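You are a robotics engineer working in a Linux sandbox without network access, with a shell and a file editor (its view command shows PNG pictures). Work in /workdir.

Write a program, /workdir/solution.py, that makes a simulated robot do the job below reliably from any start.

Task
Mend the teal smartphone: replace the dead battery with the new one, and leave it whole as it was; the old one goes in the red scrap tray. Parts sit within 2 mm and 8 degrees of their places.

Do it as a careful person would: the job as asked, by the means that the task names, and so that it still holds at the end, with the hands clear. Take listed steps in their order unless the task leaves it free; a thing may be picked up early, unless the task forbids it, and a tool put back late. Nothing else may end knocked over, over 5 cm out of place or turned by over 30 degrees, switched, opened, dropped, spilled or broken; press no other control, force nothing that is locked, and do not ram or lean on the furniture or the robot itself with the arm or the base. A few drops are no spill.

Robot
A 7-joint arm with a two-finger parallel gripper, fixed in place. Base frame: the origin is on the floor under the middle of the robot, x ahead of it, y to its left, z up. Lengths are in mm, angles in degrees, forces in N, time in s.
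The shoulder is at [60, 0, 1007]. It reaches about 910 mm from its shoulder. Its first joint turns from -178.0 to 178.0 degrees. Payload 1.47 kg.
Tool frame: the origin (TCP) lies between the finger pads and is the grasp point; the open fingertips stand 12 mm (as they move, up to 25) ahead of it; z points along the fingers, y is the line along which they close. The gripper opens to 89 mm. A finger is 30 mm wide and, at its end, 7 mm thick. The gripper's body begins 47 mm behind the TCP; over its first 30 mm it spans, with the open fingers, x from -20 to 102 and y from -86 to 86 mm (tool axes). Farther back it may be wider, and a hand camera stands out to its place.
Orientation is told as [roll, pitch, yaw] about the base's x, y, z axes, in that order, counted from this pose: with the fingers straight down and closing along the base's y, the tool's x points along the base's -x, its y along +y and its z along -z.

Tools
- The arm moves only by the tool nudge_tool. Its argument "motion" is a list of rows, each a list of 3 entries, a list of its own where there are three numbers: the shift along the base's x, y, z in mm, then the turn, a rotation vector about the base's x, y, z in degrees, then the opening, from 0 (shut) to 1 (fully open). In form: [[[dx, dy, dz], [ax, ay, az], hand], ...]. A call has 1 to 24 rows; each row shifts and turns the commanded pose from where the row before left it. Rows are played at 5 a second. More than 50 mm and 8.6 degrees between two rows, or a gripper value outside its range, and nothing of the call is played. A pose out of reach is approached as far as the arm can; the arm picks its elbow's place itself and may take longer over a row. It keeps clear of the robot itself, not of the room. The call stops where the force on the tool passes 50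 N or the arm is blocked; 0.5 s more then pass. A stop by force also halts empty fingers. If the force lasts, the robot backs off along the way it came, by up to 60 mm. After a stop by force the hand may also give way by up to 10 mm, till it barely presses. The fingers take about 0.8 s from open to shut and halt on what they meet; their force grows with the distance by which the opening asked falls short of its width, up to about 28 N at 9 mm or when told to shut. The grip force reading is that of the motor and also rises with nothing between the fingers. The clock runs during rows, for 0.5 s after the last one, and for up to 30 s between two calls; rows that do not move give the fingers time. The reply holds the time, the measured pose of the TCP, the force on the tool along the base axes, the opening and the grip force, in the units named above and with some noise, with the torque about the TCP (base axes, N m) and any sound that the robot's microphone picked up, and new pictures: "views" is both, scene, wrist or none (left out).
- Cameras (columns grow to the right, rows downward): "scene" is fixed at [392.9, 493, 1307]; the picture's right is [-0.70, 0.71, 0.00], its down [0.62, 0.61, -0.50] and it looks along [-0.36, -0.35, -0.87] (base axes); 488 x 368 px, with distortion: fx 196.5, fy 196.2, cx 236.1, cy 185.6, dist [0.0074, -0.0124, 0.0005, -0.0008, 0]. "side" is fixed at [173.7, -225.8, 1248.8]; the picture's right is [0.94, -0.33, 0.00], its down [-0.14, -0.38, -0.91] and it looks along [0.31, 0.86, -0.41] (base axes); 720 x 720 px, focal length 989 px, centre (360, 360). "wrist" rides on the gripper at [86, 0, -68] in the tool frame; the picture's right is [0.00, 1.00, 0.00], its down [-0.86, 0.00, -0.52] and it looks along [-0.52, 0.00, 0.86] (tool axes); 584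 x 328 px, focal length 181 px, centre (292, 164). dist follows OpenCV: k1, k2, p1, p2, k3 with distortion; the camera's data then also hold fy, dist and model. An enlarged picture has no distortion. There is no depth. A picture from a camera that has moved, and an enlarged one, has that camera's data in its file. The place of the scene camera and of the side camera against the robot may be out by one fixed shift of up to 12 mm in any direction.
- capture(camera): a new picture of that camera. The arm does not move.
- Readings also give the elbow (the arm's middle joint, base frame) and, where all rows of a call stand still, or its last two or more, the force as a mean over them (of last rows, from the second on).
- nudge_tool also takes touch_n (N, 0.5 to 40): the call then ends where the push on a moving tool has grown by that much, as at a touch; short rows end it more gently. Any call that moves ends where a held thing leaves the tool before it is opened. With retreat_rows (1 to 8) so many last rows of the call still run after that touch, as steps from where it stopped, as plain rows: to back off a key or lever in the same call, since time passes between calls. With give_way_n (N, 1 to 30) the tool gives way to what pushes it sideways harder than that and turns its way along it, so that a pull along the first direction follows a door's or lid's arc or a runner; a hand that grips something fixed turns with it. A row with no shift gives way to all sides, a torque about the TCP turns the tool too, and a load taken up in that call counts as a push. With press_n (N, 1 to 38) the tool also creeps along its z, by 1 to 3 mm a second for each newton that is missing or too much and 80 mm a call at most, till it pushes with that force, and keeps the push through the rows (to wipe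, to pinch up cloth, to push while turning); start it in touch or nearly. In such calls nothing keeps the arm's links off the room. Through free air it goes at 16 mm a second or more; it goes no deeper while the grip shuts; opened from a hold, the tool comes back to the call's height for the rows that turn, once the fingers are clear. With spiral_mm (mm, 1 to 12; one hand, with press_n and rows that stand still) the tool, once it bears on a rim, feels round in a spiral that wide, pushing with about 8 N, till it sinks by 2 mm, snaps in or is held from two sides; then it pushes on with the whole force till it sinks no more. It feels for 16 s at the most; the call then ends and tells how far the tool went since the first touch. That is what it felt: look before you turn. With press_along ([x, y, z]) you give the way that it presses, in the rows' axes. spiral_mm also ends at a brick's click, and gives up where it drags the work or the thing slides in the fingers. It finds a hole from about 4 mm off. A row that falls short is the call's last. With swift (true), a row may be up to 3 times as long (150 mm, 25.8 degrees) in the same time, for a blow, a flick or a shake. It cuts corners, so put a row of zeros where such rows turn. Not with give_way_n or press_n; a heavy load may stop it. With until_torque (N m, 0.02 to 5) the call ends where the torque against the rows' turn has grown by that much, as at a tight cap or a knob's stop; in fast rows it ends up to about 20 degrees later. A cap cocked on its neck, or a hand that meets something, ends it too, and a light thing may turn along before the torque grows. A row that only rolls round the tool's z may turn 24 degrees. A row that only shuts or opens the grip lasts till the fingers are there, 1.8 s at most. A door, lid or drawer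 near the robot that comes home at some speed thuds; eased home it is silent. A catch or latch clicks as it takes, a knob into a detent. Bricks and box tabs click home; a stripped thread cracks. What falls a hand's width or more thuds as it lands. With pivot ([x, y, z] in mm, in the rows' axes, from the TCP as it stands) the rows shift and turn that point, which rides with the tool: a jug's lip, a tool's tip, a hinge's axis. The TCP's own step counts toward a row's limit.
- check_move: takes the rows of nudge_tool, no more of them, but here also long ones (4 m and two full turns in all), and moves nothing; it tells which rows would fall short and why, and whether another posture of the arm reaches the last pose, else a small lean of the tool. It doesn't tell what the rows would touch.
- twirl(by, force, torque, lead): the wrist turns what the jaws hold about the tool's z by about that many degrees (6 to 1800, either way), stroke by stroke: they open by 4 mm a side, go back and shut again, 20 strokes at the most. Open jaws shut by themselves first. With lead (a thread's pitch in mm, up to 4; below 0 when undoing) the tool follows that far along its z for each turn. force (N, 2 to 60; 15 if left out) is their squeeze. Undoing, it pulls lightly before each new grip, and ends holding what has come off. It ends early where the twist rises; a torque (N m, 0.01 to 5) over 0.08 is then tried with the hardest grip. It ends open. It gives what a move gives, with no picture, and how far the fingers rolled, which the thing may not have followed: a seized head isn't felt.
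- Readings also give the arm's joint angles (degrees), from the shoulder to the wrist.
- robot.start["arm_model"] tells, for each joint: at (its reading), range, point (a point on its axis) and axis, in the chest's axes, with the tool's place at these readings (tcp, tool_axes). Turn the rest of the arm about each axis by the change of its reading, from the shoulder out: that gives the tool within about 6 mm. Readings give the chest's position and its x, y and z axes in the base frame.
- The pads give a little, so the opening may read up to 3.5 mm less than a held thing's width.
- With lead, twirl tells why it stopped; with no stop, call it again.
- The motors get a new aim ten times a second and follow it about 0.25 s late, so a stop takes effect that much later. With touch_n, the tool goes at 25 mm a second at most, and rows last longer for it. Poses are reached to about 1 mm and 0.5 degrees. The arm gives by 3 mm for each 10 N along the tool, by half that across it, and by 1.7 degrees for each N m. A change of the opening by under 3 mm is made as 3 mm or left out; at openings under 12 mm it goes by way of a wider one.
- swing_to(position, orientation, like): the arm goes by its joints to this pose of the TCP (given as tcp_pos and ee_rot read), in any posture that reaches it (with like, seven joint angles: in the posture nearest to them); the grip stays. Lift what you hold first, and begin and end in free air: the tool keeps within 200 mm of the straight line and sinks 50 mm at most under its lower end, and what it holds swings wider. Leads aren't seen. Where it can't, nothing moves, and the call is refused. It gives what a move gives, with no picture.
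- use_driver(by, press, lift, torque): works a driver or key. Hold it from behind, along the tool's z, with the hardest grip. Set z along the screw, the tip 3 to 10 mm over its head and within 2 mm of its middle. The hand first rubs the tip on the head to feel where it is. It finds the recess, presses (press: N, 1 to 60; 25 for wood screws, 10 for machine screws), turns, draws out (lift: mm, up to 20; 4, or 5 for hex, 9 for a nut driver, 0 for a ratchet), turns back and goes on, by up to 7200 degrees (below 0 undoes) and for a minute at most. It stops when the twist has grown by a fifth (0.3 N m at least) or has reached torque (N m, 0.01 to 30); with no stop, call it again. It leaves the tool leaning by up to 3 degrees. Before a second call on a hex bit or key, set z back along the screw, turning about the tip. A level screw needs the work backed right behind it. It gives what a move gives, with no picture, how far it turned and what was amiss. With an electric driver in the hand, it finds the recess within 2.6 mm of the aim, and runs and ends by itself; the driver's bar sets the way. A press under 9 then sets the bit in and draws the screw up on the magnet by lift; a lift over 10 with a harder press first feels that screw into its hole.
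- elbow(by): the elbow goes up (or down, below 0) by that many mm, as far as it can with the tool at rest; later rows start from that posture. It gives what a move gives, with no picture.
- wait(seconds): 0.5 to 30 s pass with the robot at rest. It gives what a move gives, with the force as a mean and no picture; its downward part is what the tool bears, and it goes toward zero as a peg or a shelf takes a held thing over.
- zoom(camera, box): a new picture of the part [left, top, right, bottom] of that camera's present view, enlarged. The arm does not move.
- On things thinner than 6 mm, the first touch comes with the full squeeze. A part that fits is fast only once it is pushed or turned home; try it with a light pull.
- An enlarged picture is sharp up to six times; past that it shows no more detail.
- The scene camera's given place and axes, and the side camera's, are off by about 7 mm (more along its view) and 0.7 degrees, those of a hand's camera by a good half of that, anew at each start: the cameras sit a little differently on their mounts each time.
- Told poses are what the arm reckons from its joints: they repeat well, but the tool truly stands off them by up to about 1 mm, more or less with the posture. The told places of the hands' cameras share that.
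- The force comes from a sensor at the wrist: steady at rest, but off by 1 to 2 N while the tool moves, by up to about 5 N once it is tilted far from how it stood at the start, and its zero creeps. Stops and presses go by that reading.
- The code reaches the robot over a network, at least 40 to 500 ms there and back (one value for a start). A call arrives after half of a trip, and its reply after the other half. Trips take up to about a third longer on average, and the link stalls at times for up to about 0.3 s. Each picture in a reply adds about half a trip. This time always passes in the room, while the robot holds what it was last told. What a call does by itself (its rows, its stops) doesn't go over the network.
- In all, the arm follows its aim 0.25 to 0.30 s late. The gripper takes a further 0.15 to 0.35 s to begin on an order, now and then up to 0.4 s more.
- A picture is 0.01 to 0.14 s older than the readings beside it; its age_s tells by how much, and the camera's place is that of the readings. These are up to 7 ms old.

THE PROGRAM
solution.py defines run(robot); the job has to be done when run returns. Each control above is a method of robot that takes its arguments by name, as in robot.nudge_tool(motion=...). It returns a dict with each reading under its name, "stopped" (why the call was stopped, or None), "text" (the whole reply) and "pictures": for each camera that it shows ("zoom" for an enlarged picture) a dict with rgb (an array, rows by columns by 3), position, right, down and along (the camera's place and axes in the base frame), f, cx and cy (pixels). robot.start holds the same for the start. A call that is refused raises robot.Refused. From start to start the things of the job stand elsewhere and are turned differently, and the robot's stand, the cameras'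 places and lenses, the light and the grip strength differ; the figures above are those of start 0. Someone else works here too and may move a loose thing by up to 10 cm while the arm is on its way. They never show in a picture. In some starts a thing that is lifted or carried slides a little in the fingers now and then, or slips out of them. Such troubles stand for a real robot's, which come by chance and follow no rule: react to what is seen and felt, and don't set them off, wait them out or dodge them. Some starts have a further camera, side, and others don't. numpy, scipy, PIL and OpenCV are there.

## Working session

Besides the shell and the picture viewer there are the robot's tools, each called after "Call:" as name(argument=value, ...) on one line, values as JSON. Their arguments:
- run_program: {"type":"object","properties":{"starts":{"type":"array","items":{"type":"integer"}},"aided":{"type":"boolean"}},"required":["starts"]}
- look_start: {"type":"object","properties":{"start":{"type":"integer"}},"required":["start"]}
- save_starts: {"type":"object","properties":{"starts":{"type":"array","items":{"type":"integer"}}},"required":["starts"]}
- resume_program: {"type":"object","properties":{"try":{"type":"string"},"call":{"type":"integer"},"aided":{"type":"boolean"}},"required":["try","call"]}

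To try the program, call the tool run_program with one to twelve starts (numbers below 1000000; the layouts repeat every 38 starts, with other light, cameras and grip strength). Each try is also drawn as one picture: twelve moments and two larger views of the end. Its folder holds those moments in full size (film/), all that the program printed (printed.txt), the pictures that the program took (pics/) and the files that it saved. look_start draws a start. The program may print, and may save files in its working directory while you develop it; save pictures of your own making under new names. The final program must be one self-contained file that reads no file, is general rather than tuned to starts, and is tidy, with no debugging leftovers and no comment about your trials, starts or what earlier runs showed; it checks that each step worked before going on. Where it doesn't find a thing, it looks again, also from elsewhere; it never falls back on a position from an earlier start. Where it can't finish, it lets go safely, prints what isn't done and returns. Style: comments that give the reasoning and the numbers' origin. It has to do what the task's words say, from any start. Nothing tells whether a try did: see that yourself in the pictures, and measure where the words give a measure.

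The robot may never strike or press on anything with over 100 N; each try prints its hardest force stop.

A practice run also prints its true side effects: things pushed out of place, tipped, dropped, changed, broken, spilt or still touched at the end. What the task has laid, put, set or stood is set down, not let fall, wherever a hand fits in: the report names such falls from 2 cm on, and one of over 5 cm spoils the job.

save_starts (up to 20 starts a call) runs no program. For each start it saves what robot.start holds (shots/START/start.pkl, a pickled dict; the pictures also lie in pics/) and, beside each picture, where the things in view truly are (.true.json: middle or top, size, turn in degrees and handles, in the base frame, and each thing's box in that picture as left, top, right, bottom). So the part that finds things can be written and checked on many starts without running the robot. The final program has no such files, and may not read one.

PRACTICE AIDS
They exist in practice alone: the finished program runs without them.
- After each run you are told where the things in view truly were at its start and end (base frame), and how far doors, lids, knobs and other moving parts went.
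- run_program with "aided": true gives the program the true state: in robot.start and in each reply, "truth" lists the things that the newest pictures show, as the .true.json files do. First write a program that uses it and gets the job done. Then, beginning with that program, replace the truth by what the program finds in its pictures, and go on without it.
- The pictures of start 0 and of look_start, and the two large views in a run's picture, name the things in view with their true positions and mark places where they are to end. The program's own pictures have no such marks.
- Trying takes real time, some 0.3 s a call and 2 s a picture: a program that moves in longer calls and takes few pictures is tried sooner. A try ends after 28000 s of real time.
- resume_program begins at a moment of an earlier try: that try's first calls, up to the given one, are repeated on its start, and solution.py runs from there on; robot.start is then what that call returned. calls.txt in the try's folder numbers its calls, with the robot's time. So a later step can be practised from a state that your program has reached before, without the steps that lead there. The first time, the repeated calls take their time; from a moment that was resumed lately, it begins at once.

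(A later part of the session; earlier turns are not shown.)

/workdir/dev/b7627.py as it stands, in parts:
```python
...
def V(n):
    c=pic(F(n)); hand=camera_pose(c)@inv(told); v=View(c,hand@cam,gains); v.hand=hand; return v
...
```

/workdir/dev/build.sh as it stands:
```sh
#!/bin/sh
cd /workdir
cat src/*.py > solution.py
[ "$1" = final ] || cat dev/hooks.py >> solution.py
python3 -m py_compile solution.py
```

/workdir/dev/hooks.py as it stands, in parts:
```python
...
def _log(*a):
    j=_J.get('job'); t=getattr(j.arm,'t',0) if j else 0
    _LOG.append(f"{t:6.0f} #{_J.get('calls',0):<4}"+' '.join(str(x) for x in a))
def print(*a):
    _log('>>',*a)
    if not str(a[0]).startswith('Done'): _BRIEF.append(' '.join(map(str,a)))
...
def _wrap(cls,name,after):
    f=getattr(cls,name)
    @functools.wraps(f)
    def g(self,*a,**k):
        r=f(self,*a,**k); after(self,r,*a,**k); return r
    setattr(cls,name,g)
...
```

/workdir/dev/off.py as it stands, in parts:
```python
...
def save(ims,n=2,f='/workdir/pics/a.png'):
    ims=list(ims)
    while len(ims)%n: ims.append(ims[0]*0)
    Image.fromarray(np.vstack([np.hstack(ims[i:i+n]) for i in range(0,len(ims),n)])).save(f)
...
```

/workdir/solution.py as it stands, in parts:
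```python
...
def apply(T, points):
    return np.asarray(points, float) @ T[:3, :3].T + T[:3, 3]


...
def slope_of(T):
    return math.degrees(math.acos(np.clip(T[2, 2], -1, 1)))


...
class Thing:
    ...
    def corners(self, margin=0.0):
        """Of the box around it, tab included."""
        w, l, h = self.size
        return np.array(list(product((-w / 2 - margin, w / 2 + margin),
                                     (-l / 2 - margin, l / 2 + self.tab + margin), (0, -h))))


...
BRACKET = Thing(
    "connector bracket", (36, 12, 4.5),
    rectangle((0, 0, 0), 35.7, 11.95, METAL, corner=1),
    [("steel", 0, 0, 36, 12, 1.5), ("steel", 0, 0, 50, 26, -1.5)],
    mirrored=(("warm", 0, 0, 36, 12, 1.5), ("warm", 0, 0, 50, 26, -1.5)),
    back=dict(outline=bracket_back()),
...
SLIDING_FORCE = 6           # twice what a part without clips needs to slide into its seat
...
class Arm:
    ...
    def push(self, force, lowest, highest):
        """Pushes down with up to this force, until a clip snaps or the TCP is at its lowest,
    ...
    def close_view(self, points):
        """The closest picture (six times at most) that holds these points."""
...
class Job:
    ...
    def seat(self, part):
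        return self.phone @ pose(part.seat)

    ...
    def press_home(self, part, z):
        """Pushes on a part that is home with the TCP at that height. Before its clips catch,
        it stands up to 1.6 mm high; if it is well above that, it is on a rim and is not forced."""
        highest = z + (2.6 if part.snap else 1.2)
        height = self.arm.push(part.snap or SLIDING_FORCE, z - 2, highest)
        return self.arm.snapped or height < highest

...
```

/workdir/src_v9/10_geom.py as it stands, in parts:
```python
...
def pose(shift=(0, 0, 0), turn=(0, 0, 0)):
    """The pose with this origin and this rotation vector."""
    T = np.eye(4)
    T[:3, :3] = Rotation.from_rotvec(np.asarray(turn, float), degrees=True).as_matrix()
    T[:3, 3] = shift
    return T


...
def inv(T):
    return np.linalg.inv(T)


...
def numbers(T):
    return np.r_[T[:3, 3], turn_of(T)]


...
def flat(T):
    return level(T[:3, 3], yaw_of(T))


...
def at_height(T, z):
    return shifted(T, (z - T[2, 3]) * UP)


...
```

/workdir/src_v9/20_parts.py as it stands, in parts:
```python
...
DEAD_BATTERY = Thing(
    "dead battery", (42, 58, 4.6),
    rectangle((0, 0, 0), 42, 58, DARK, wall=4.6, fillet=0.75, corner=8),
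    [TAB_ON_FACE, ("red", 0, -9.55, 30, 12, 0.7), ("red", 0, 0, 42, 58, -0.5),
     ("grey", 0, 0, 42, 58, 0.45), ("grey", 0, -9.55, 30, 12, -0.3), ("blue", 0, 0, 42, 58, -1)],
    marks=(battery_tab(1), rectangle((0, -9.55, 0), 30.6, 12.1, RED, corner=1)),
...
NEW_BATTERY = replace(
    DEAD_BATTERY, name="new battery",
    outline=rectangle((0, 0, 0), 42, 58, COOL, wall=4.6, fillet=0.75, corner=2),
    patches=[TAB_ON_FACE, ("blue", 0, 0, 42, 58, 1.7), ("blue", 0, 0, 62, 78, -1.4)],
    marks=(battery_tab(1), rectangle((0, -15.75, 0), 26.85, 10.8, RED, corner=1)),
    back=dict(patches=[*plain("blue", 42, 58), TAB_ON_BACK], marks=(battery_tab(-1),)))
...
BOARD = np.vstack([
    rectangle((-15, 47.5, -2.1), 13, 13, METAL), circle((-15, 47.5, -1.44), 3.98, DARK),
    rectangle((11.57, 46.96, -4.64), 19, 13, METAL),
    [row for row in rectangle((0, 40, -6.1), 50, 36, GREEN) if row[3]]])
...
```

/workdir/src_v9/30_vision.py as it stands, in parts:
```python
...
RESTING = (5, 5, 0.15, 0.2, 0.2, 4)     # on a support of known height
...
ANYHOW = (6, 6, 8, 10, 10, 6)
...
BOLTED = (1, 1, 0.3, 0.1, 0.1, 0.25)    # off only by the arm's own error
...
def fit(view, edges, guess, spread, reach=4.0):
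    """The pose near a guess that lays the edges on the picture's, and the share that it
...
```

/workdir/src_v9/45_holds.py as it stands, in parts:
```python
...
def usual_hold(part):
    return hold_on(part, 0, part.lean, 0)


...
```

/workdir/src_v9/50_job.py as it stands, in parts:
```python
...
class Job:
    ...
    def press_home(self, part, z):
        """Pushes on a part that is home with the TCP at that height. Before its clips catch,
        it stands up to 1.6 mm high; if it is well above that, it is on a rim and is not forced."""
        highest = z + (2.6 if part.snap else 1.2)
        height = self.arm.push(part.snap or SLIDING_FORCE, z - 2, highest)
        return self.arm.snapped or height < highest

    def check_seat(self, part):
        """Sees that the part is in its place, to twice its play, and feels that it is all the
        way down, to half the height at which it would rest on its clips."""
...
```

```bash
cd /workdir && grep -h -B1 -A1 "does not go down" runs/072_start727/printed.txt runs/078_start3808/printed.txt | cut -c1-300; grep -n -B14 -A3 "does not go down" runs/072_start727/log.txt | cut -c1-170 | head -70; for f in runs/0[4-7]*/log.txt; do awk -v f=$f '/board \[/{n++} /released/{if(n>2)print f,n,part; n=0} /grip /{part=$4}' $f; done | head -40
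```

```text
it slipped out of the fingers | [drop coil pl in 69] | [drop cover in 54] | it does not go down into its seat | it stands proud of its seat | it sits askew in the fingers | it stands proud of its seat | Not done: refit the cover; see that the dead battery is still in the tray cpu 115
--
Setback (refit the connector bracket): the fingers do not close on it
Setback (refit the connector bracket): it does not go down into its seat
Setback (refit the connector bracket): it slipped out of the fingers
156-  1003 #513 grip cover [ 0.39 -0.98  0.15 -0.08  0.06  0.05] [0.91] 58.7
157-  1008 #516   settle [-0.06  0.12  0.56  0.23 -0.13 -0.02] F [ 0.  -0.7  0.2]
158-  1025 #527 board [ 0.03  0.21  0.02  0.   -0.01  0.07] [0.96]
159-  1027 #529 grip cover [ 0.51 -0.94  0.18 -0.07 -0.04  0.18] [0.95] 58.7
160-  1037 #536   settle [-0.11 -0.36  0.18 -0.17  0.07  0.1 ] F [ 0.3 -0.5  0. ]
161-  1066 #554 board [-0.22  0.25  0.07  0.01 -0.01  0.08] [0.96]
162-  1068 #556 grip cover [ 0.54 -0.93  0.29 -0.3  -0.18  0.25] [0.9] 58.7
163-  1072 #558   settle [-0.02 -0.14  0.43 -0.1   0.03 -0.05] F [ 0.4 -1.   0.3]
164-  1096 #573 board [ 0.09  0.01 -0.01 -0.   -0.01  0.04] [0.96]
165-  1099 #575 grip cover [ 0.47 -0.96  0.27 -0.38 -0.28  0.17] [0.94] 58.7
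166-  1109 #582   settle [-0.16 -0.22 -0.11  0.12 -0.27 -0.09] F [ 0.5 -0.5  0.2]
167-  1128 #594 board [-0.03  0.17 -0.01  0.   -0.01  0.06] [0.96]
168-  1131 #596 grip cover [ 0.48 -0.96  0.29 -0.38 -0.32  0.15] [0.95] 58.7
169-  1140 #603   settle [ 0.29  0.19  0.21 -0.18  0.09  0.08] F [ 0.5 -0.5  0. ]
170:  1160 #614 >> Setback (refit the cover): it does not go down into its seat
171-  1160 #614 spot for cover [128. -92. -31.   0.   0.  -0.]
172-  1167 #618 grip cover [ 0.4  -1.02  0.31 -0.94 -0.38  0.11] [0.94] 58.7
173-  1178 #623 released
--
183-  1239 #662 grip cover [ 0.47 -0.47  0.46  0.14 -0.13  0.11] [0.94] 58.7
184-  1249 #669   settle [ 0.03 -0.08  0.69  0.24 -0.32  0.14] F [ 0.3 -0.5  0. ]
185-  1270 #682 board [-0.14  0.05 -0.09 -0.01 -0.01  0.1 ] [0.96]
186-  1272 #684 grip cover [ 0.51 -0.45  0.48  0.11 -0.21  0.15] [0.93] 58.7
187-  1282 #691   settle [ 0.01  0.67 -0.11 -0.08  0.   -0.06] F [ 0.5 -0.5  0.1]
188-  1304 #705 board [-0.31  0.5   0.06  0.01 -0.01  0.08] [0.96]
189-  1307 #707 grip cover [ 0.51 -0.44  0.5   0.   -0.17  0.15] [0.94] 58.7
190-  1314 #712   settle [-0.24  0.03  0.06 -0.21  0.04 -0.04] F [ 0.5 -0.5  0.1]
191-  1330 #722 board [-0.24 -0.15  0.02  0.   -0.01  0.06] [0.95]
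192-  1332 #724 grip cover [ 0.52 -0.42  0.51 -0.03 -0.18  0.17] [0.94] 58.7
193-  1342 #731   settle [ 0.24 -0.32 -0.19 -0.13 -0.07 -0.01] F [ 0.5 -0.6 -0.1]
194-  1360 #742 board [-0.07  0.03  0.04  0.   -0.01  0.09] [0.96]
195-  1362 #744 grip cover [ 0.49 -0.44  0.53 -0.04 -0.19  0.16] [0.92] 58.7
196-  1366 #746   settle [ 0.03 -0.29 -0.19 -0.05 -0.08  0.06] F [ 0.6 -0.5 -0.2]
197:  1385 #757 >> Setback (refit the cover): it does not go down into its seat
198-  1385 #757 spot for cover [116.   8. -31.   0.   0. -15.]
199-  1392 #761 grip cover [ 0.32 -0.49  0.42 -0.03 -0.18 -0.01] [0.94] 58.7
200-  1411 #770 released
runs/046_start79/log.txt 3 coil
runs/046_start80/log.txt 3 coil
runs/072_start727/log.txt 5 cover
runs/072_start727/log.txt 5 cover
runs/072_start727/log.txt 5 [
```

```bash
cd /workdir && python3 - <<'E'
__name__='x'
exec(open('dev/b7627.py').read())
ims=[]
for n,p in ((208,DEAD_BATTERY),(278,NEW_BATTERY),(277,NEW_BATTERY),(1517,NEW_BATTERY)):
    v=V(n); B,q=fit(v,BOARD,P,BOLTED,1.5); T,q2=fit(v,p.edges,B@pose(p.seat),ANYHOW,1.5)
    print(n,'board',numbers(inv(P)@B),round(q,2),'battery in board',numbers(inv(B)@T),q2)
    ims.append(cv2.resize(np.clip(v.rgb*1.3,0,255).astype(np.uint8),None,fx=1.5,fy=1.5,interpolation=cv2.INTER_CUBIC))
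save(ims)
E
sed -n 205,250p runs/085_start7627/calls.txt | tr '\n' ';'; cat runs/078_start3808/printed.txt
```

```text
22 1.0
25 0.9603174603174603
27 0.9126984126984127
30 0.9047619047619048
32 0.9126984126984127
[ -0.52  -5.12  -8.1   -0.19   0.29  -0.14 389.05 615.08  44.87] 1.9487480384126314 [0.87 0.89 0.83]
208 board [ 0.  0.  0.  0.  0. -0.] 0.0 battery in board [  0.  -12.6  -3.6   0.    0.   -0. ] 0.0
278 board [ 0.05  0.26  0.04  0.   -0.    0.05] 0.97 battery in board [  0.   -12.41  -2.99   0.66  -0.17   0.12] 0.08928571428571429
277 board [ 0.03  0.26  0.05  0.   -0.   -0.  ] 0.41 battery in board [ -0.05 -13.02  -3.69  -0.41   0.25  -0.01] 0.9375
1517 board [-0.08  0.23  0.05  0.   -0.    0.08] 0.97 battery in board [  0.  -12.6  -3.6  -0.    0.    0. ] 0.0
205 325.7 s nudge_tool;206 326.7 s nudge_tool;207 328.3 s nudge_tool;208 330.4 s nudge_tool;209 331.7 s nudge_tool;210 333.1 s nudge_tool;211 335.4 s nudge_tool;212 336.6 s nudge_tool;213 336.9 s zoom;214 337.2 s zoom;215 338.7 s nudge_tool;216 339.7 s nudge_tool;217 340.6 s nudge_tool;218 341.6 s nudge_tool;219 342.6 s nudge_tool;220 343.7 s nudge_tool;221 345.4 s nudge_tool;222 346.6 s nudge_tool;223 348.7 s nudge_tool;224 350.1 s nudge_tool;225 351.5 s nudge_tool;226 352.9 s nudge_tool;227 354.2 s nudge_tool;228 355.6 s nudge_tool;229 357.0 s nudge_tool;230 358.4 s nudge_tool;231 359.8 s nudge_tool;232 361.1 s nudge_tool;233 363.3 s nudge_tool;234 364.8 s nudge_tool;235 366.2 s nudge_tool;236 367.4 s nudge_tool;237 369.2 s nudge_tool;238 370.3 s nudge_tool;239 370.5 s zoom;240 370.9 s zoom;241 372.3 s nudge_tool;242 374.5 s nudge_tool;243 375.6 s nudge_tool;244 377.6 s nudge_tool;245 379.3 s nudge_tool;246 380.9 s nudge_tool;247 382.2 s nudge_tool;248 384.3 s nudge_tool;249 386.1 s nudge_tool;250 386.3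 s capture;Done: find the phone
Done: calibrate the hand camera
Done: take off the cover
Done: take out the coil plate
Done: take out the connector bracket
Done: put the dead battery in the scrap tray
Done: fit the new battery
Setback (refit the connector bracket): the fingers do not close on it
Setback (refit the connector bracket): it does not go down into its seat
Setback (refit the connector bracket): it slipped out of the fingers
Setback (refit the connector bracket): the arm does not reach that far
Done: refit the connector bracket
Done: refit the coil plate
Done: refit the cover
Done: see that the dead battery is still in the tray
Done: stand clear
```

View /workdir/pics/a.png

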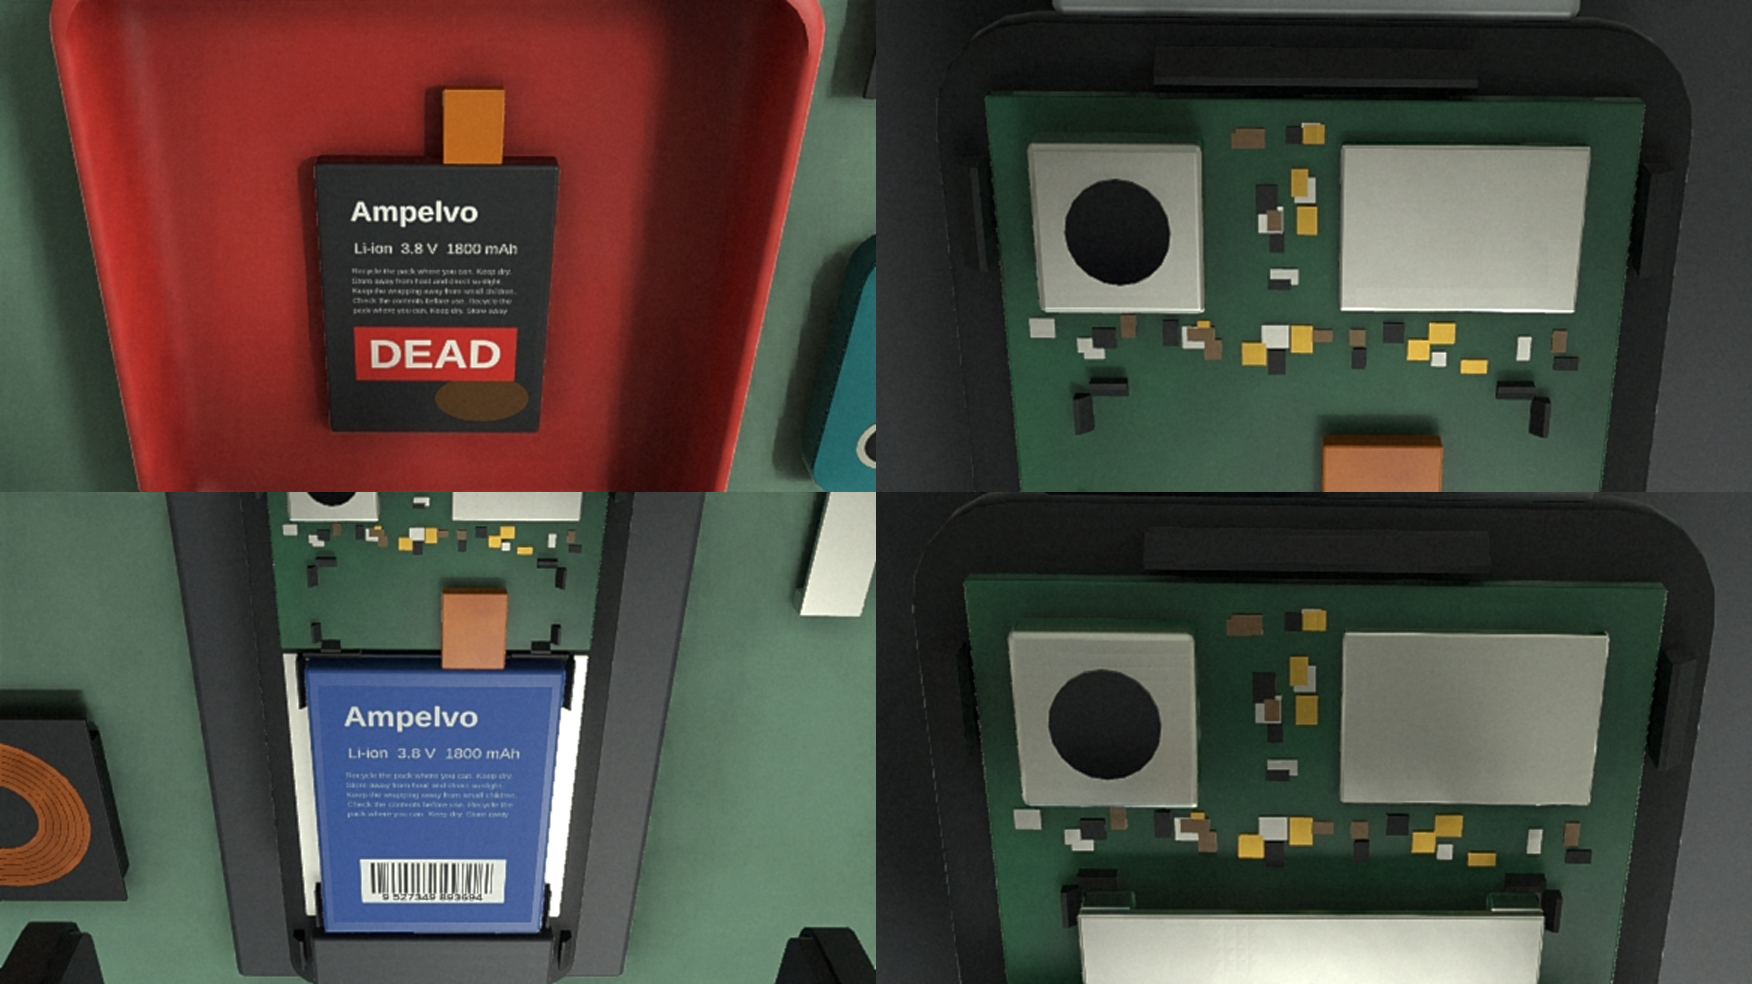

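```bash
cd /workdir && python3 dev/resume7627.py 85 7627 389,615 7 1 '{COVER:(321.9,434.3,748,44.8),COIL:(347.3,522,746,44.9),BRACKET:(422.75,689.3,744.5,-45.2)}' >/dev/null && sed -i 's/highest = z + (2.6 if part.snap else 1.2)/highest = z + (4.2 if part.snap else 1.2)/' solution.py && cat >> solution.py <<'E'
TRIES=3
AIMS=AIMS[:2]
_wrap(Arm,'feel',lambda a,r,g,s:_log('  feel',r,numbers(inv(g)@a.hand),'F',a.force-a.tare))
def _pp(a,r,*x):
    _log('PUSH',r,x,a.snapped)
    a.close_view(apply(_J['job'].seat(BRACKET),BRACKET.corners(12)))
_wrap(Arm,'push',_pp)
E
```

```text
(no output)
```

Call:
resume_program(try="085_start7627", call=248, aided=true)

```text
start 7627: the program ran to its end; ended at 610 s after 133 calls; force stops 0; side effects: none; picture: runs/091_start7627/film.png
truly, at the start (base frame, mm): new battery middle [429.0, 456.0, 754.0], turned 50.0 degrees; smartphone cover middle [389.0, 615.0, 775.0], turned 45.0 degrees; red scrap tray top [237.0, 548.0, 744.0], turned 45.0 degrees; door lever middle [-236.0, 573.0, 1021.0], turned to -0.0 degrees (shut 0.0, open 40.0); door middle [-440.0, 369.0, 999.0], turned to 0.0 degrees (shut 0.0, open 100.0); scrap tray middle [237.0, 548.0, 752.0], turned 45.0 degrees
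truly, at the end (base frame, mm): new battery middle [393.0, 611.0, 773.0], turned 45.0 degrees; coil plate middle [347.0, 522.0, 743.0], turned 45.0 degrees; connector bracket middle [370.0, 634.0, 775.0], turned 45.0 degrees; smartphone cover middle [322.0, 434.0, 744.0], turned 45.0 degrees; dead battery middle [238.0, 549.0, 746.0], turned -45.0 degrees; red scrap tray top [237.0, 548.0, 744.0], turned 45.0 degrees; scrap tray middle [237.0, 548.0, 752.0], turned 45.0 degrees; smartphone leaflet middle [162.0, 771.0, 873.0], turned 48.0 degrees; battery rest middle [434.0, 451.0, 746.0], turned 50.0 degrees; polishing cloth middle [617.0, 866.0, 758.0], its own corners [[673.0, 854.0, 741.0], [660.0, 933.0, 751.0], [490.0, 861.0, 741.0], [632.0, 805.0, 741.0]], 24% lying open
truly, parts that move: door lever turns from 0 (shut) to 40 (open) degrees: -0 at the start, -0 to -0 on the way, -0 at the end; door turns from 0 (shut) to 100 (open) degrees: 0 at the start, 0 to 0 on the way, 0 at the end
it slipped out of the fingers cpu 35
```

```bash
cd /workdir && cp src_v9/final_solution.py.txt solution.py && d=$(ls -d runs/*_start7627 | tail -1); echo $d; cat $d/log.txt | cut -c1-200
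```

```text
runs/091_start7627
   392 #6   tray True [-155.55   59.52  -13.99   -0.      0.01   -0.22] (1.0, 1.0, 4, 0.26)
   397 #8   measure connector bracket [ 76.4  29.8 -34.5   0.   -0.  -90.1] q1.00 n 2 T[77, 31, -37] y-90 t0
   404 #12    feel False [ 0.01  0.9   0.31 -0.01 -0.03  0.12] F [-0.11 -1.29  0.22]
   410 #18    settle [-0.12 -0.38  0.36 -0.01 -0.13  0.12] F [-0.2 -1.3 -0.2]
   411 #19    feel False [-0.34  0.17  0.04 -0.11  0.32 -0.14] F [-0.01 -1.09  0.12]
   414 #22    settle [ 0.65 -0.27 -0.17 -0.11 -0.13  0.12] F [-0.2 -1.4  0.1]
   416 #23    shut 37 36.7 [-0.11 -1.34 -0.04]
   417 #24    shut 0 35.6 [-0.14 -1.33  0.  ]
   419 #25  picked connector bracket [-0.59  0.01 -0.12  0.01  0.17 -0.04] 35.6
   425 #28  STOP stopped in row 12: the held thing left the tool; the commanded pose is now the measured one
   427 #29  >> Setback (refit the connector bracket): it slipped out of the fingers
   439 #39  tray True [-156.12   59.18  -14.      0.      0.01   -0.1 ] (1.0, 1.0, 6, 0.68)
   455 #43  sight connector bracket [ 7.1 24.9 -0.8 -0.  -0.   1.9] q0.91 m0.70  n 230 T[7, 24, -3] y2 t5
   464 #45  measure connector bracket [ 7.2 23.7 -0.8 -0.  -0.   2.1] q0.71 n 2 T[7, 24, -3] y2 t5
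   464 #46  HOLD connector bracket turn 0 [ 8. 15.] cost 4.2 slope 15
   476 #52    feel False [ 0.08  0.02 -0.75 -0.17 -0.16  0.13] F [ 0.29 -0.39  0.02]
   476 #52    settle [ 0.08  0.02 -0.75 -0.17 -0.16  0.13] F [ 0.1 -0.5 -0.1]
   479 #54    feel True [-0.01  0.2   1.83  0.33  0.39 -0.06] F [ 0.09 -0.69  0.02]
   480 #55  straddle [ 0.13 -0.94 -1.84  0.33  0.09 -0.45] F [-1.1 -2.6 -0.8]
   482 #56    shut 37 37.6 [-0.62 -1.91 -0.36]
   484 #57    shut 0 36.1 [ 0.32 -0.79 -0.05]
   485 #58  picked connector bracket [-0.71 -0.11  1.37 -0.33 -0.2   0.41] 36.1
   485 #58  spot for connector bracket [ 76.  -68.  -34.5  -0.   -0.  -90. ]
   494 #62    feel False [-0.35 -0.41  0.03  0.17 -0.07 -0.2 ] F [ 0.09 -0.69 -0.28]
   498 #64    feel True [ 0.26  1.78  3.99  0.07 -0.03  0.28] F [ 0.09 -0.59  0.52]
   502 #66  released
   520 #73  sight connector bracket [ 77.8 -67.9 -34.5  -0.    0.   87.8] q1.00 m0.75  n 234 T[78, -68, -37] y-92 t0
   532 #75  measure connector bracket [ 77.9 -68.2 -34.5   0.   -0.  -92.3] q1.00 n 2 T[78, -68, -37] y-92 t0
   539 #79    feel False [-0.22  0.08 -0.02  0.29  0.14  0.25] F [-0.11 -1.39  0.22]
   541 #81    settle [ 0.13  0.25  0.11 -0.21 -0.11 -0.19] F [-0.2 -1.4  0.1]
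   542 #82    feel False [ 0.22 -0.85 -0.53  0.19 -0.11 -0.19] F [-0.11 -1.19  0.12]
   548 #88    settle [-0.43 -0.21 -0.08  0.09 -0.31 -0.36] F [-0.4 -1.3 -0.1]
   550 #89    shut 37 36.7 [-0.28 -1.39  0.12]
   551 #90    shut 0 36.1 [-0.34 -1.35 -0.01]
   553 #91  picked connector bracket [ 0.29  0.14  0.08  0.01 -0.    0.41] 36.1
   560 #95  board [ 0.36 -0.44  0.21  0.02 -0.   -0.01] [0.82]
   560 #96  grip connector bracket [ 0.11  0.72  0.11 -0.01 -0.03  0.22] (0.79, 0.82, 31, 0.13) 36.1
   562 #97    feel False [-0.22 -0.27 -0.52 -0.03  0.    0.24] F [ 0.79 -0.89 -0.18]
   562 #97    settle [-0.22 -0.27 -0.52 -0.03  0.    0.24] F [ 0.6 -1.  -0.3]
   565 #99    feel False [ 0.13  1.04  1.61 -0.03  0.    0.24] F [-0.17  0.04  1.81]
   567 #100     push [ 0.73 26.15  1.74  0.15] F [-0.71 -0.    3.72]
   568 #101     push [ 0.76 26.19  1.74  0.2 ] F [-0.08  0.05  5.77]
   569 #102     push [ 0.94 26.19  1.64  0.15] F [-1.36 -0.48  8.44]
   571 #103     push [ 1.44 26.59  1.54  0.15] F [-2.66 -0.9  11.06]
   572 #104     push [ 1.44 26.66  1.44  0.05] F [-2.68 -1.07 13.29]
   574 #105     push [ 1.51 26.64  1.44  0.15] F [-3.73 -0.66 15.75]
   575 #106 heard snap
   575 #106     push [ 0.81 26.02  0.24  0.15] F [-4.37 -0.96 17.29]
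   576 #107     push [ 0.84 26.07  0.24  0.09] F [1.21 1.19 9.47]
   578 #108     push [ 0.77 26.14  0.24  0.09] F [3.34 1.99 5.79]
   579 #109     push [ 0.88 26.1   0.24  0.05] F [1.61 0.51 5.17]
   580 #110     push [ 0.84 26.05  0.24 -0.  ] F [3.12 1.05 2.56]
   582 #111     push [ 0.84 26.05  0.24 -0.  ] F [3.94 1.44 1.08]
   582 #111 PUSH 804.5 (26, np.float64(800.681798933018), np.float64(806.881798933018)) True
   586 #114 released
   592 #119 measure connector bracket [ 0.3 25.7 -1.8 -0.   0.   0.1] q0.71 n 2 T[0, 27, -4] y0 t0
   592 #120 board [ 0.06 -0.57  0.3   0.02 -0.01 -0.06] [1.0]
   600 #124   feel False [0.04 0.78 0.63 0.18 0.11 0.08] F [-0.21  0.08 -0.1 ]
   604 #126   feel True [ 0.11  0.    4.13 -0.32 -0.39  0.08] F [-0.41 -0.22  0.6 ]
   604 #126 touch -0.87 F [-0.41 -0.22  0.6 ]
   604 #126 >> Done: refit the connector bracket
   610 #131 >> Done: stand clear
```

```bash
cd /workdir && python3 - <<'E'
__name__='x'
exec(open('dev/b7627.py').read())
hold=usual_hold(BRACKET)
print('board with a free height: upright hand'); 
for n in (278,1482,1517):
    v=V(n); B,q=fit(v,BOARD,P,(2,2,5,.1,.1,.25),1.5); print(n,numbers(inv(P)@B)[:3],round(q,2))
print('leaned hand')
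for n in (317,332,462,610,755,1428):
    v=V(n); B,q=fit(v,BOARD,P,(2,2,5,.1,.1,.25),1.5); w=V(n+1); exp=w.hand@inv(hold.hand); T,q2=fit(w,BRACKET.edges,exp,(.5,2,5,1,.5,.7),1.5)
    print(n,numbers(inv(P)@B)[:3],round(q,2),'grip',numbers(inv(exp)@T)[:3],round(q2,2))
print('bracket on the mat, leaned hand, free height')
for n in (295,440,588):
    v=V(n); g=at_height(flat(v.hand@inv(hold.hand)),744.5); T,q=fit(v,BRACKET.edges,g,RESTING,4); T,q=fit(v,BRACKET.edges,T,(5,5,5,.2,.2,4),1.5); print(n,T[2,3]-744.5,q)
E
```

```text
22 1.0
25 0.9603174603174603
27 0.9126984126984127
30 0.9047619047619048
32 0.9126984126984127
[ -0.52  -5.12  -8.1   -0.19   0.29  -0.14 389.05 615.08  44.87] 1.9487480384126314 [0.87 0.89 0.83]
board with a free height: upright hand
278 [0.06 0.28 0.12] 0.97
1482 [ 0.66 -0.88  1.07] 1.0
1517 [-0.08  0.25  0.09] 0.97
leaned hand
317 [ 0.65 -1.07  1.09] 0.78 grip [-0.25 -0.07  0.1 ] 0.82
332 [ 0.69 -1.12  1.1 ] 0.82 grip [-0.25 -0.22 -0.12] 0.89
462 [ 0.72 -0.89  1.16] 0.79 grip [-0.26 -0.02  0.07] 0.79
610 [ 0.72 -1.18  1.24] 0.76 grip [-0.26  0.23  0.01] 0.82
755 [ 0.75 -1.03  1.14] 0.76 grip [0.08 0.22 0.79] 0.71
1428 [ 0.71 -0.94  0.95] 0.76 grip [ 0.17 -0.57 -0.12] 0.68
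bracket on the mat, leaned hand, free height
295 0.2875405325811471 1.0
440 -0.025589997168935952 1.0
588 0.15936841174402616 1.0
```

```bash
cd /workdir && python3 - <<'E'
p='src/50_job.py'; s=open(p).read()
old='''        it stands up to 1.6 mm high; if it is well above that, it is on a rim and is not forced."""
        highest = z + (2.6 if part.snap else 1.2)
        height = self.arm.push(part.snap or SLIDING_FORCE, z - 2, highest)
'''
new='''        it stands up to 1.6 mm high; if it is well above that, it is on a rim and is not forced.
        The phone's height was felt upright, and each posture has an error of its own of about
        1 mm. So a leaned hand pushes from 2 mm higher, where only the clips' snap counts."""
        highest = z + (2.6 if part.snap else 1.2)
        doubt = 2 if slope_of(self.arm.hand) > 5 else 0
        height = self.arm.push(part.snap or SLIDING_FORCE, z - 2, highest + doubt)
'''
assert s.count(old)==1; open(p,'w').write(s.replace(old,new))
E
sh dev/build.sh final && diff src_v9/final_solution.py.txt solution.py; awk 'length>100' solution.py | wc -l; mkdir -p src_v10 && cp src/*.py src_v10/ && cp solution.py src_v10/final_solution.py.txt; md5sum solution.py
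```

```text
1652c1652,1654
<         it stands up to 1.6 mm high; if it is well above that, it is on a rim and is not forced."""
---
>         it stands up to 1.6 mm high; if it is well above that, it is on a rim and is not forced.
>         The phone's height was felt upright, and each posture has an error of its own of about
>         1 mm. So a leaned hand pushes from 2 mm higher, where only the clips' snap counts."""
1654c1656,1657
<         height = self.arm.push(part.snap or SLIDING_FORCE, z - 2, highest)
---
>         doubt = 2 if slope_of(self.arm.hand) > 5 else 0
>         height = self.arm.push(part.snap or SLIDING_FORCE, z - 2, highest + doubt)
0
e8c11dd33251992656e0217d9773e1a1  solution.py
```

Call:
run_program(starts=[7627,3808,11400,11401,11402,11403,11404,11405,11406,11407,11408,11427])

```text
start 7627: the program ran to its end; ended at 676 s after 463 calls; force stops 0; side effects: none; picture: runs/092_start7627/film.png
truly, at the start (base frame, mm): new battery middle [429.0, 456.0, 754.0], turned 50.0 degrees; smartphone cover middle [389.0, 615.0, 775.0], turned 45.0 degrees; red scrap tray top [237.0, 548.0, 744.0], turned 45.0 degrees; door lever middle [-236.0, 573.0, 1021.0], turned to -0.0 degrees (shut 0.0, open 40.0); door middle [-440.0, 369.0, 999.0], turned to 0.0 degrees (shut 0.0, open 100.0); scrap tray middle [237.0, 548.0, 752.0], turned 45.0 degrees
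truly, at the end (base frame, mm): new battery middle [392.0, 612.0, 773.0], turned 45.0 degrees; smartphone cover middle [389.0, 615.0, 775.0], turned 45.0 degrees; dead battery middle [243.0, 555.0, 746.0], turned -45.0 degrees; red scrap tray top [237.0, 548.0, 744.0], turned 45.0 degrees; scrap tray middle [237.0, 548.0, 752.0], turned 45.0 degrees; smartphone leaflet middle [162.0, 771.0, 873.0], turned 48.0 degrees; battery rest middle [434.0, 452.0, 746.0], turned 50.0 degrees; polishing cloth middle [617.0, 866.0, 758.0], its own corners [[673.0, 854.0, 741.0], [660.0, 933.0, 751.0], [490.0, 861.0, 741.0], [632.0, 805.0, 741.0]], 24% lying open
truly, parts that move: door lever turns from 0 (shut) to 40 (open) degrees: -0 at the start, -0 to -0 on the way, -0 at the end; door turns from 0 (shut) to 100 (open) degrees: 0 at the start, 0 to 0 on the way, 0 at the end
Done: find the phone
Done: calibrate the hand camera
Done: take off the cover
Done: take out the coil plate
Done: take out the connector bracket
Done: put the dead battery in the scrap tray
Done: fit the new battery
Done: refit the connector bracket
Done: refit the coil plate
Done: refit the cover
Done: see that the dead battery is still in the tray
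Done: stand clear

start 3808: the program ran to its end; ended at 732 s after 452 calls; force stops 0; side effects: none; picture: runs/092_start3808/film.png
truly, at the start (base frame, mm): new battery middle [233.0, 279.0, 754.0], turned 26.0 degrees; smartphone cover middle [318.0, 474.0, 775.0], turned 45.0 degrees; red scrap tray top [166.0, 407.0, 744.0], turned 45.0 degrees; battery rest middle [236.0, 274.0, 746.0], turned 26.0 degrees; scrap tray middle [166.0, 407.0, 752.0], turned 45.0 degrees; smartphone leaflet middle [160.0, 653.0, 873.0], turned 44.0 degrees
truly, at the end (base frame, mm): new battery middle [322.0, 470.0, 773.0], turned 45.0 degrees; smartphone cover middle [318.0, 474.0, 775.0], turned 45.0 degrees; dead battery middle [167.0, 408.0, 746.0], turned -45.0 degrees; red scrap tray top [166.0, 407.0, 744.0], turned 45.0 degrees; scrap tray middle [166.0, 407.0, 752.0], turned 45.0 degrees; smartphone leaflet middle [160.0, 653.0, 873.0], turned 44.0 degrees; battery rest middle [236.0, 274.0, 746.0], turned 26.0 degrees; polishing cloth middle [546.0, 725.0, 758.0], its own corners [[602.0, 713.0, 741.0], [589.0, 792.0, 751.0], [419.0, 720.0, 741.0], [561.0, 664.0, 741.0]], 24% lying open
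Done: find the phone
Done: calibrate the hand camera
Done: take off the cover
Done: take out the coil plate
Done: take out the connector bracket
Done: put the dead battery in the scrap tray
Done: fit the new battery
Done: refit the connector bracket
Done: refit the coil plate
Done: refit the cover
Done: see that the dead battery is still in the tray
Done: stand clear

start 11400: the program ran to its end; ended at 589 s after 452 calls; force stops 0; side effects: none; picture: runs/092_start11400/film.png
truly, at the start (base frame, mm): new battery middle [343.0, 417.0, 754.0], turned 56.0 degrees; smartphone cover middle [424.0, 580.0, 775.0], turned 45.0 degrees; red scrap tray top [272.0, 513.0, 744.0], turned 45.0 degrees; battery rest middle [348.0, 414.0, 746.0], turned 56.0 degrees
truly, at the end (base frame, mm): new battery middle [428.0, 576.0, 773.0], turned 45.0 degrees; smartphone cover middle [424.0, 580.0, 775.0], turned 45.0 degrees; dead battery middle [274.0, 514.0, 746.0], turned -45.0 degrees; red scrap tray top [272.0, 513.0, 744.0], turned 45.0 degrees; scrap tray middle [272.0, 513.0, 752.0], turned 45.0 degrees; battery rest middle [348.0, 414.0, 746.0], turned 56.0 degrees; smartphone leaflet middle [247.0, 794.0, 873.0], turned 46.0 degrees; polishing cloth middle [652.0, 831.0, 758.0], its own corners [[708.0, 819.0, 741.0], [695.0, 898.0, 751.0], [525.0, 826.0, 741.0], [667.0, 770.0, 741.0]], 24% lying open
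Done: find the phone
Done: calibrate the hand camera
Done: take off the cover
Done: take out the coil plate
Done: take out the connector bracket
Done: put the dead battery in the scrap tray
Done: fit the new battery
Done: refit the connector bracket
Done: refit the coil plate
Done: refit the cover
Done: see that the dead battery is still in the tray
Done: stand clear

start 11401: the program ran to its end; ended at 672 s after 453 calls; force stops 0; side effects: none; picture: runs/092_start11401/film.png
truly, at the start (base frame, mm): new battery middle [348.0, 428.0, 754.0], turned 60.0 degrees; smartphone cover middle [354.0, 580.0, 775.0], turned 45.0 degrees; red scrap tray top [228.0, 550.0, 744.0], turned -42.0 degrees; door lever middle [-271.0, 538.0, 1021.0], turned to -0.0 degrees (shut 0.0, open 40.0); scrap tray middle [228.0, 550.0, 752.0], turned -42.0 degrees
truly, at the end (base frame, mm): new battery middle [358.0, 576.0, 773.0], turned 45.0 degrees; smartphone cover middle [354.0, 580.0, 775.0], turned 45.0 degrees; dead battery middle [234.0, 556.0, 746.0], turned -42.0 degrees; red scrap tray top [228.0, 550.0, 744.0], turned -42.0 degrees; scrap tray middle [228.0, 550.0, 752.0], turned -42.0 degrees; battery rest middle [354.0, 425.0, 746.0], turned 60.0 degrees; smartphone leaflet middle [228.0, 833.0, 873.0], turned 49.0 degrees; polishing cloth middle [582.0, 830.0, 758.0], its own corners [[637.0, 819.0, 741.0], [625.0, 898.0, 751.0], [455.0, 826.0, 741.0], [597.0, 770.0, 741.0]], 24% lying open
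truly, parts that move: door lever turns from 0 (shut) to 40 (open) degrees: -0 at the start, -0 to -0 on the way, -0 at the end
Done: find the phone
Done: calibrate the hand camera
Done: take off the cover
Done: take out the coil plate
Done: take out the connector bracket
Done: put the dead battery in the scrap tray
Done: fit the new battery
Done: refit the connector bracket
Done: refit the coil plate
Done: refit the cover
Done: see that the dead battery is still in the tray
Done: stand clear

start 11402: the program ran to its end; ended at 812 s after 455 calls; force stops 0; side effects: none; picture: runs/092_start11402/film.png
truly, at the start (base frame, mm): new battery middle [277.0, 384.0, 754.0], turned 78.0 degrees; smartphone cover middle [318.0, 544.0, 775.0], turned 45.0 degrees; red scrap tray top [166.0, 477.0, 744.0], turned 45.0 degrees; battery rest middle [284.0, 383.0, 746.0], turned 78.0 degrees; scrap tray middle [166.0, 477.0, 752.0], turned 45.0 degrees
truly, at the end (base frame, mm): new battery middle [322.0, 541.0, 773.0], turned 45.0 degrees; smartphone cover middle [318.0, 544.0, 775.0], turned 45.0 degrees; dead battery middle [171.0, 483.0, 746.0], turned -45.0 degrees; red scrap tray top [166.0, 477.0, 744.0], turned 45.0 degrees; scrap tray middle [166.0, 477.0, 752.0], turned 45.0 degrees; battery rest middle [284.0, 383.0, 746.0], turned 78.0 degrees; smartphone leaflet middle [175.0, 771.0, 873.0], turned 41.0 degrees; polishing cloth middle [546.0, 795.0, 758.0], its own corners [[602.0, 783.0, 741.0], [589.0, 862.0, 751.0], [419.0, 791.0, 741.0], [561.0, 734.0, 741.0]], 24% lying open
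Done: find the phone
Done: calibrate the hand camera
Done: take off the cover
Done: take out the coil plate
Done: take out the connector bracket
Done: put the dead battery in the scrap tray
Done: fit the new battery
Done: refit the connector bracket
Done: refit the coil plate
Done: refit the cover
Done: see that the dead battery is still in the tray
Done: stand clear

start 11403: the program ran to its end; ended at 581 s after 426 calls; force stops 0; side effects: none; picture: runs/092_start11403/film.png
truly, at the start (base frame, mm): new battery middle [334.0, 414.0, 754.0], turned 34.0 degrees; smartphone cover middle [424.0, 580.0, 775.0], turned 45.0 degrees; red scrap tray top [272.0, 513.0, 744.0], turned 45.0 degrees
truly, at the end (base frame, mm): new battery middle [428.0, 576.0, 773.0], turned 45.0 degrees; smartphone cover middle [424.0, 580.0, 775.0], turned 45.0 degrees; dead battery middle [270.0, 511.0, 746.0], turned -45.0 degrees; red scrap tray top [272.0, 513.0, 744.0], turned 45.0 degrees; scrap tray middle [272.0, 513.0, 752.0], turned 45.0 degrees; battery rest middle [337.0, 408.0, 746.0], turned 34.0 degrees; smartphone leaflet middle [286.0, 830.0, 873.0], turned 43.0 degrees; polishing cloth middle [652.0, 830.0, 758.0], its own corners [[708.0, 819.0, 741.0], [695.0, 898.0, 751.0], [525.0, 826.0, 741.0], [667.0, 770.0, 741.0]], 24% lying open
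Done: find the phone
Done: calibrate the hand camera
Done: take off the cover
Done: take out the coil plate
Done: take out the connector bracket
Done: put the dead battery in the scrap tray
Done: fit the new battery
Done: refit the connector bracket
Done: refit the coil plate
Done: refit the cover
Done: see that the dead battery is still in the tray
Done: stand clear

start 11404: the program ran to its end; ended at 689 s after 423 calls; force stops 0; side effects: none; picture: runs/092_start11404/film.png
truly, at the start (base frame, mm): new battery middle [370.0, 330.0, 754.0], turned 76.0 degrees; smartphone cover middle [424.0, 509.0, 775.0], turned 45.0 degrees; red scrap tray top [272.0, 442.0, 744.0], turned 45.0 degrees; battery rest middle [376.0, 328.0, 746.0], turned 76.0 degrees
truly, at the end (base frame, mm): new battery middle [428.0, 506.0, 773.0], turned 45.0 degrees; smartphone cover middle [424.0, 509.0, 775.0], turned 45.0 degrees; dead battery middle [273.0, 443.0, 746.0], turned -45.0 degrees; red scrap tray top [272.0, 442.0, 744.0], turned 45.0 degrees; scrap tray middle [272.0, 442.0, 752.0], turned 45.0 degrees; smartphone leaflet middle [239.0, 681.0, 873.0], turned 40.0 degrees; battery rest middle [376.0, 328.0, 746.0], turned 76.0 degrees; polishing cloth middle [652.0, 760.0, 758.0], its own corners [[708.0, 748.0, 741.0], [695.0, 827.0, 751.0], [525.0, 755.0, 741.0], [667.0, 699.0, 741.0]], 24% lying open
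Done: find the phone
Done: calibrate the hand camera
Done: take off the cover
Done: take out the coil plate
Done: take out the connector bracket
Done: put the dead battery in the scrap tray
Done: fit the new battery
Done: refit the connector bracket
Done: refit the coil plate
Done: refit the cover
Done: see that the dead battery is still in the tray
Done: stand clear

start 11405: the program ran to its end; ended at 798 s after 514 calls; force stops 0; side effects: none; picture: runs/092_start11405/film.png
truly, at the start (base frame, mm): new battery middle [317.0, 319.0, 754.0], turned 59.0 degrees; smartphone cover middle [353.0, 509.0, 775.0], turned 45.0 degrees; red scrap tray top [201.0, 442.0, 744.0], turned 45.0 degrees; scrap tray middle [201.0, 442.0, 752.0], turned 45.0 degrees; battery rest middle [323.0, 316.0, 746.0], turned 59.0 degrees; smartphone leaflet middle [198.0, 722.0, 873.0], turned 49.0 degrees; door lever middle [-271.0, 467.0, 1021.0], turned to -0.0 degrees (shut 0.0, open 40.0)
truly, at the end (base frame, mm): new battery middle [357.0, 505.0, 773.0], turned 45.0 degrees; smartphone cover middle [353.0, 509.0, 775.0], turned 45.0 degrees; dead battery middle [202.0, 443.0, 746.0], turned -45.0 degrees; red scrap tray top [201.0, 442.0, 744.0], turned 45.0 degrees; scrap tray middle [201.0, 442.0, 752.0], turned 45.0 degrees; smartphone leaflet middle [198.0, 722.0, 873.0], turned 49.0 degrees; battery rest middle [323.0, 316.0, 746.0], turned 59.0 degrees; polishing cloth middle [582.0, 760.0, 758.0], its own corners [[637.0, 748.0, 741.0], [625.0, 827.0, 751.0], [454.0, 755.0, 741.0], [596.0, 699.0, 741.0]], 24% lying open
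truly, parts that move: door lever turns from 0 (shut) to 40 (open) degrees: -0 at the start, -0 to -0 on the way, -0 at the end
Done: find the phone
Done: calibrate the hand camera
Done: take off the cover
Done: take out the coil plate
Done: take out the connector bracket
Done: put the dead battery in the scrap tray
Done: fit the new battery
Done: refit the connector bracket
Setback (refit the coil plate): the fingers do not close on it
Setback (refit the coil plate): it slipped out of the fingers
Done: refit the coil plate
Done: refit the cover
Done: see that the dead battery is still in the tray
Done: stand clear

start 11406: the program ran to its end; ended at 1081 s after 633 calls; force stops 0; side effects: none; picture: runs/092_start11406/film.png
truly, at the start (base frame, mm): new battery middle [277.0, 387.0, 754.0], turned 62.0 degrees; smartphone cover middle [283.0, 580.0, 775.0], turned 45.0 degrees; red scrap tray top [131.0, 513.0, 744.0], turned 45.0 degrees; scrap tray middle [131.0, 513.0, 752.0], turned 45.0 degrees; door lever middle [-342.0, 538.0, 1021.0], turned to -0.0 degrees (shut 0.0, open 40.0); smartphone leaflet middle [81.0, 741.0, 873.0], turned 44.0 degrees; battery rest middle [283.0, 384.0, 746.0], turned 62.0 degrees
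truly, at the end (base frame, mm): new battery middle [287.0, 576.0, 773.0], turned 45.0 degrees; smartphone cover middle [283.0, 580.0, 775.0], turned 45.0 degrees; dead battery middle [132.0, 514.0, 746.0], turned -45.0 degrees; red scrap tray top [130.0, 512.0, 744.0], turned 45.0 degrees; scrap tray middle [130.0, 512.0, 752.0], turned 45.0 degrees; smartphone leaflet middle [81.0, 741.0, 873.0], turned 44.0 degrees; battery rest middle [283.0, 384.0, 746.0], turned 62.0 degrees; polishing cloth middle [511.0, 831.0, 758.0], its own corners [[567.0, 819.0, 741.0], [554.0, 898.0, 751.0], [384.0, 826.0, 741.0], [526.0, 770.0, 741.0]], 24% lying open
truly, parts that move: door lever turns from 0 (shut) to 40 (open) degrees: -0 at the start, -0 to -0 on the way, -0 at the end
Done: find the phone
Done: calibrate the hand camera
Done: take off the cover
Setback (take out the coil plate): it slipped out of the fingers
Done: take out the coil plate
Done: take out the connector bracket
Setback (put the dead battery in the scrap tray): it slipped out of the fingers
Done: put the dead battery in the scrap tray
Done: fit the new battery
Setback (refit the connector bracket): it slipped out of the fingers
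Setback (refit the connector bracket): it sits askew in the fingers
Done: refit the connector bracket
Done: refit the coil plate
Done: refit the cover
Done: see that the dead battery is still in the tray
Done: stand clear

start 11407: the program ran to its end; ended at 1073 s after 631 calls; force stops 0; side effects: none; picture: runs/092_start11407/film.png
truly, at the start (base frame, mm): new battery middle [382.0, 293.0, 754.0], turned 46.0 degrees; smartphone cover middle [460.0, 474.0, 775.0], turned 45.0 degrees; red scrap tray top [308.0, 407.0, 744.0], turned 45.0 degrees; battery rest middle [387.0, 289.0, 746.0], turned 46.0 degrees; scrap tray middle [308.0, 407.0, 752.0], turned 45.0 degrees
truly, at the end (base frame, mm): new battery middle [463.0, 470.0, 773.0], turned 45.0 degrees; smartphone cover middle [460.0, 474.0, 775.0], turned 45.0 degrees; dead battery middle [309.0, 407.0, 746.0], turned -45.0 degrees; red scrap tray top [308.0, 407.0, 744.0], turned 45.0 degrees; scrap tray middle [308.0, 407.0, 752.0], turned 45.0 degrees; smartphone leaflet middle [242.0, 629.0, 873.0], turned 49.0 degrees; battery rest middle [386.0, 288.0, 746.0], turned 46.0 degrees; polishing cloth middle [688.0, 724.0, 758.0], its own corners [[743.0, 713.0, 741.0], [731.0, 791.0, 751.0], [561.0, 720.0, 741.0], [703.0, 664.0, 741.0]], 24% lying open
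Done: find the phone
Done: calibrate the hand camera
Done: take off the cover
Done: take out the coil plate
Done: take out the connector bracket
Done: put the dead battery in the scrap tray
Setback (fit the new battery): it slipped out of the fingers
Setback (fit the new battery): it slipped out of the fingers
Setback (fit the new battery): the fingers do not get down beside it
Done: fit the new battery
Done: refit the connector bracket
Done: refit the coil plate
Done: refit the cover
Done: see that the dead battery is still in the tray
Done: stand clear

start 11408: the program ran to its end; ended at 742 s after 421 calls; force stops 0; side effects: none; picture: runs/092_start11408/film.png
truly, at the start (base frame, mm): new battery middle [233.0, 279.0, 754.0], turned 26.0 degrees; smartphone cover middle [318.0, 474.0, 775.0], turned 45.0 degrees; red scrap tray top [166.0, 407.0, 744.0], turned 45.0 degrees; smartphone leaflet middle [160.0, 653.0, 873.0], turned 44.0 degrees; scrap tray middle [166.0, 407.0, 752.0], turned 45.0 degrees; battery rest middle [236.0, 274.0, 746.0], turned 26.0 degrees
truly, at the end (base frame, mm): new battery middle [322.0, 470.0, 773.0], turned 45.0 degrees; smartphone cover middle [318.0, 474.0, 775.0], turned 45.0 degrees; dead battery middle [167.0, 408.0, 746.0], turned -45.0 degrees; red scrap tray top [166.0, 407.0, 744.0], turned 45.0 degrees; scrap tray middle [166.0, 407.0, 752.0], turned 45.0 degrees; smartphone leaflet middle [160.0, 653.0, 873.0], turned 44.0 degrees; battery rest middle [236.0, 274.0, 746.0], turned 26.0 degrees; polishing cloth middle [546.0, 725.0, 758.0], its own corners [[602.0, 713.0, 741.0], [589.0, 792.0, 751.0], [419.0, 720.0, 741.0], [561.0, 664.0, 741.0]], 24% lying open
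Done: find the phone
Done: calibrate the hand camera
Done: take off the cover
Done: take out the coil plate
Done: take out the connector bracket
Done: put the dead battery in the scrap tray
Done: fit the new battery
Done: refit the connector bracket
Done: refit the coil plate
Done: refit the cover
Done: see that the dead battery is still in the tray
Done: stand clear

start 11427: the program ran to its end; ended at 743 s after 458 calls; force stops 0; side effects: none; picture: runs/092_start11427/film.png
truly, at the start (base frame, mm): new battery middle [429.0, 456.0, 754.0], turned 50.0 degrees; smartphone cover middle [389.0, 615.0, 775.0], turned 45.0 degrees; red scrap tray top [237.0, 548.0, 744.0], turned 45.0 degrees; battery rest middle [434.0, 452.0, 746.0], turned 50.0 degrees; scrap tray middle [237.0, 548.0, 752.0], turned 45.0 degrees
truly, at the end (base frame, mm): new battery middle [393.0, 611.0, 773.0], turned 45.0 degrees; smartphone cover middle [389.0, 615.0, 775.0], turned 45.0 degrees; dead battery middle [238.0, 549.0, 746.0], turned -45.0 degrees; red scrap tray top [237.0, 548.0, 744.0], turned 45.0 degrees; scrap tray middle [237.0, 548.0, 752.0], turned 45.0 degrees; smartphone leaflet middle [162.0, 771.0, 873.0], turned 48.0 degrees; battery rest middle [434.0, 452.0, 746.0], turned 50.0 degrees; polishing cloth middle [617.0, 866.0, 758.0], its own corners [[673.0, 854.0, 741.0], [660.0, 933.0, 751.0], [490.0, 861.0, 741.0], [632.0, 805.0, 741.0]], 24% lying open
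Done: find the phone
Done: calibrate the hand camera
Done: take off the cover
Done: take out the coil plate
Done: take out the connector bracket
Done: put the dead battery in the scrap tray
Done: fit the new battery
Done: refit the connector bracket
Done: refit the coil plate
Done: refit the cover
Done: see that the dead battery is still in the tray
Done: stand clear
```

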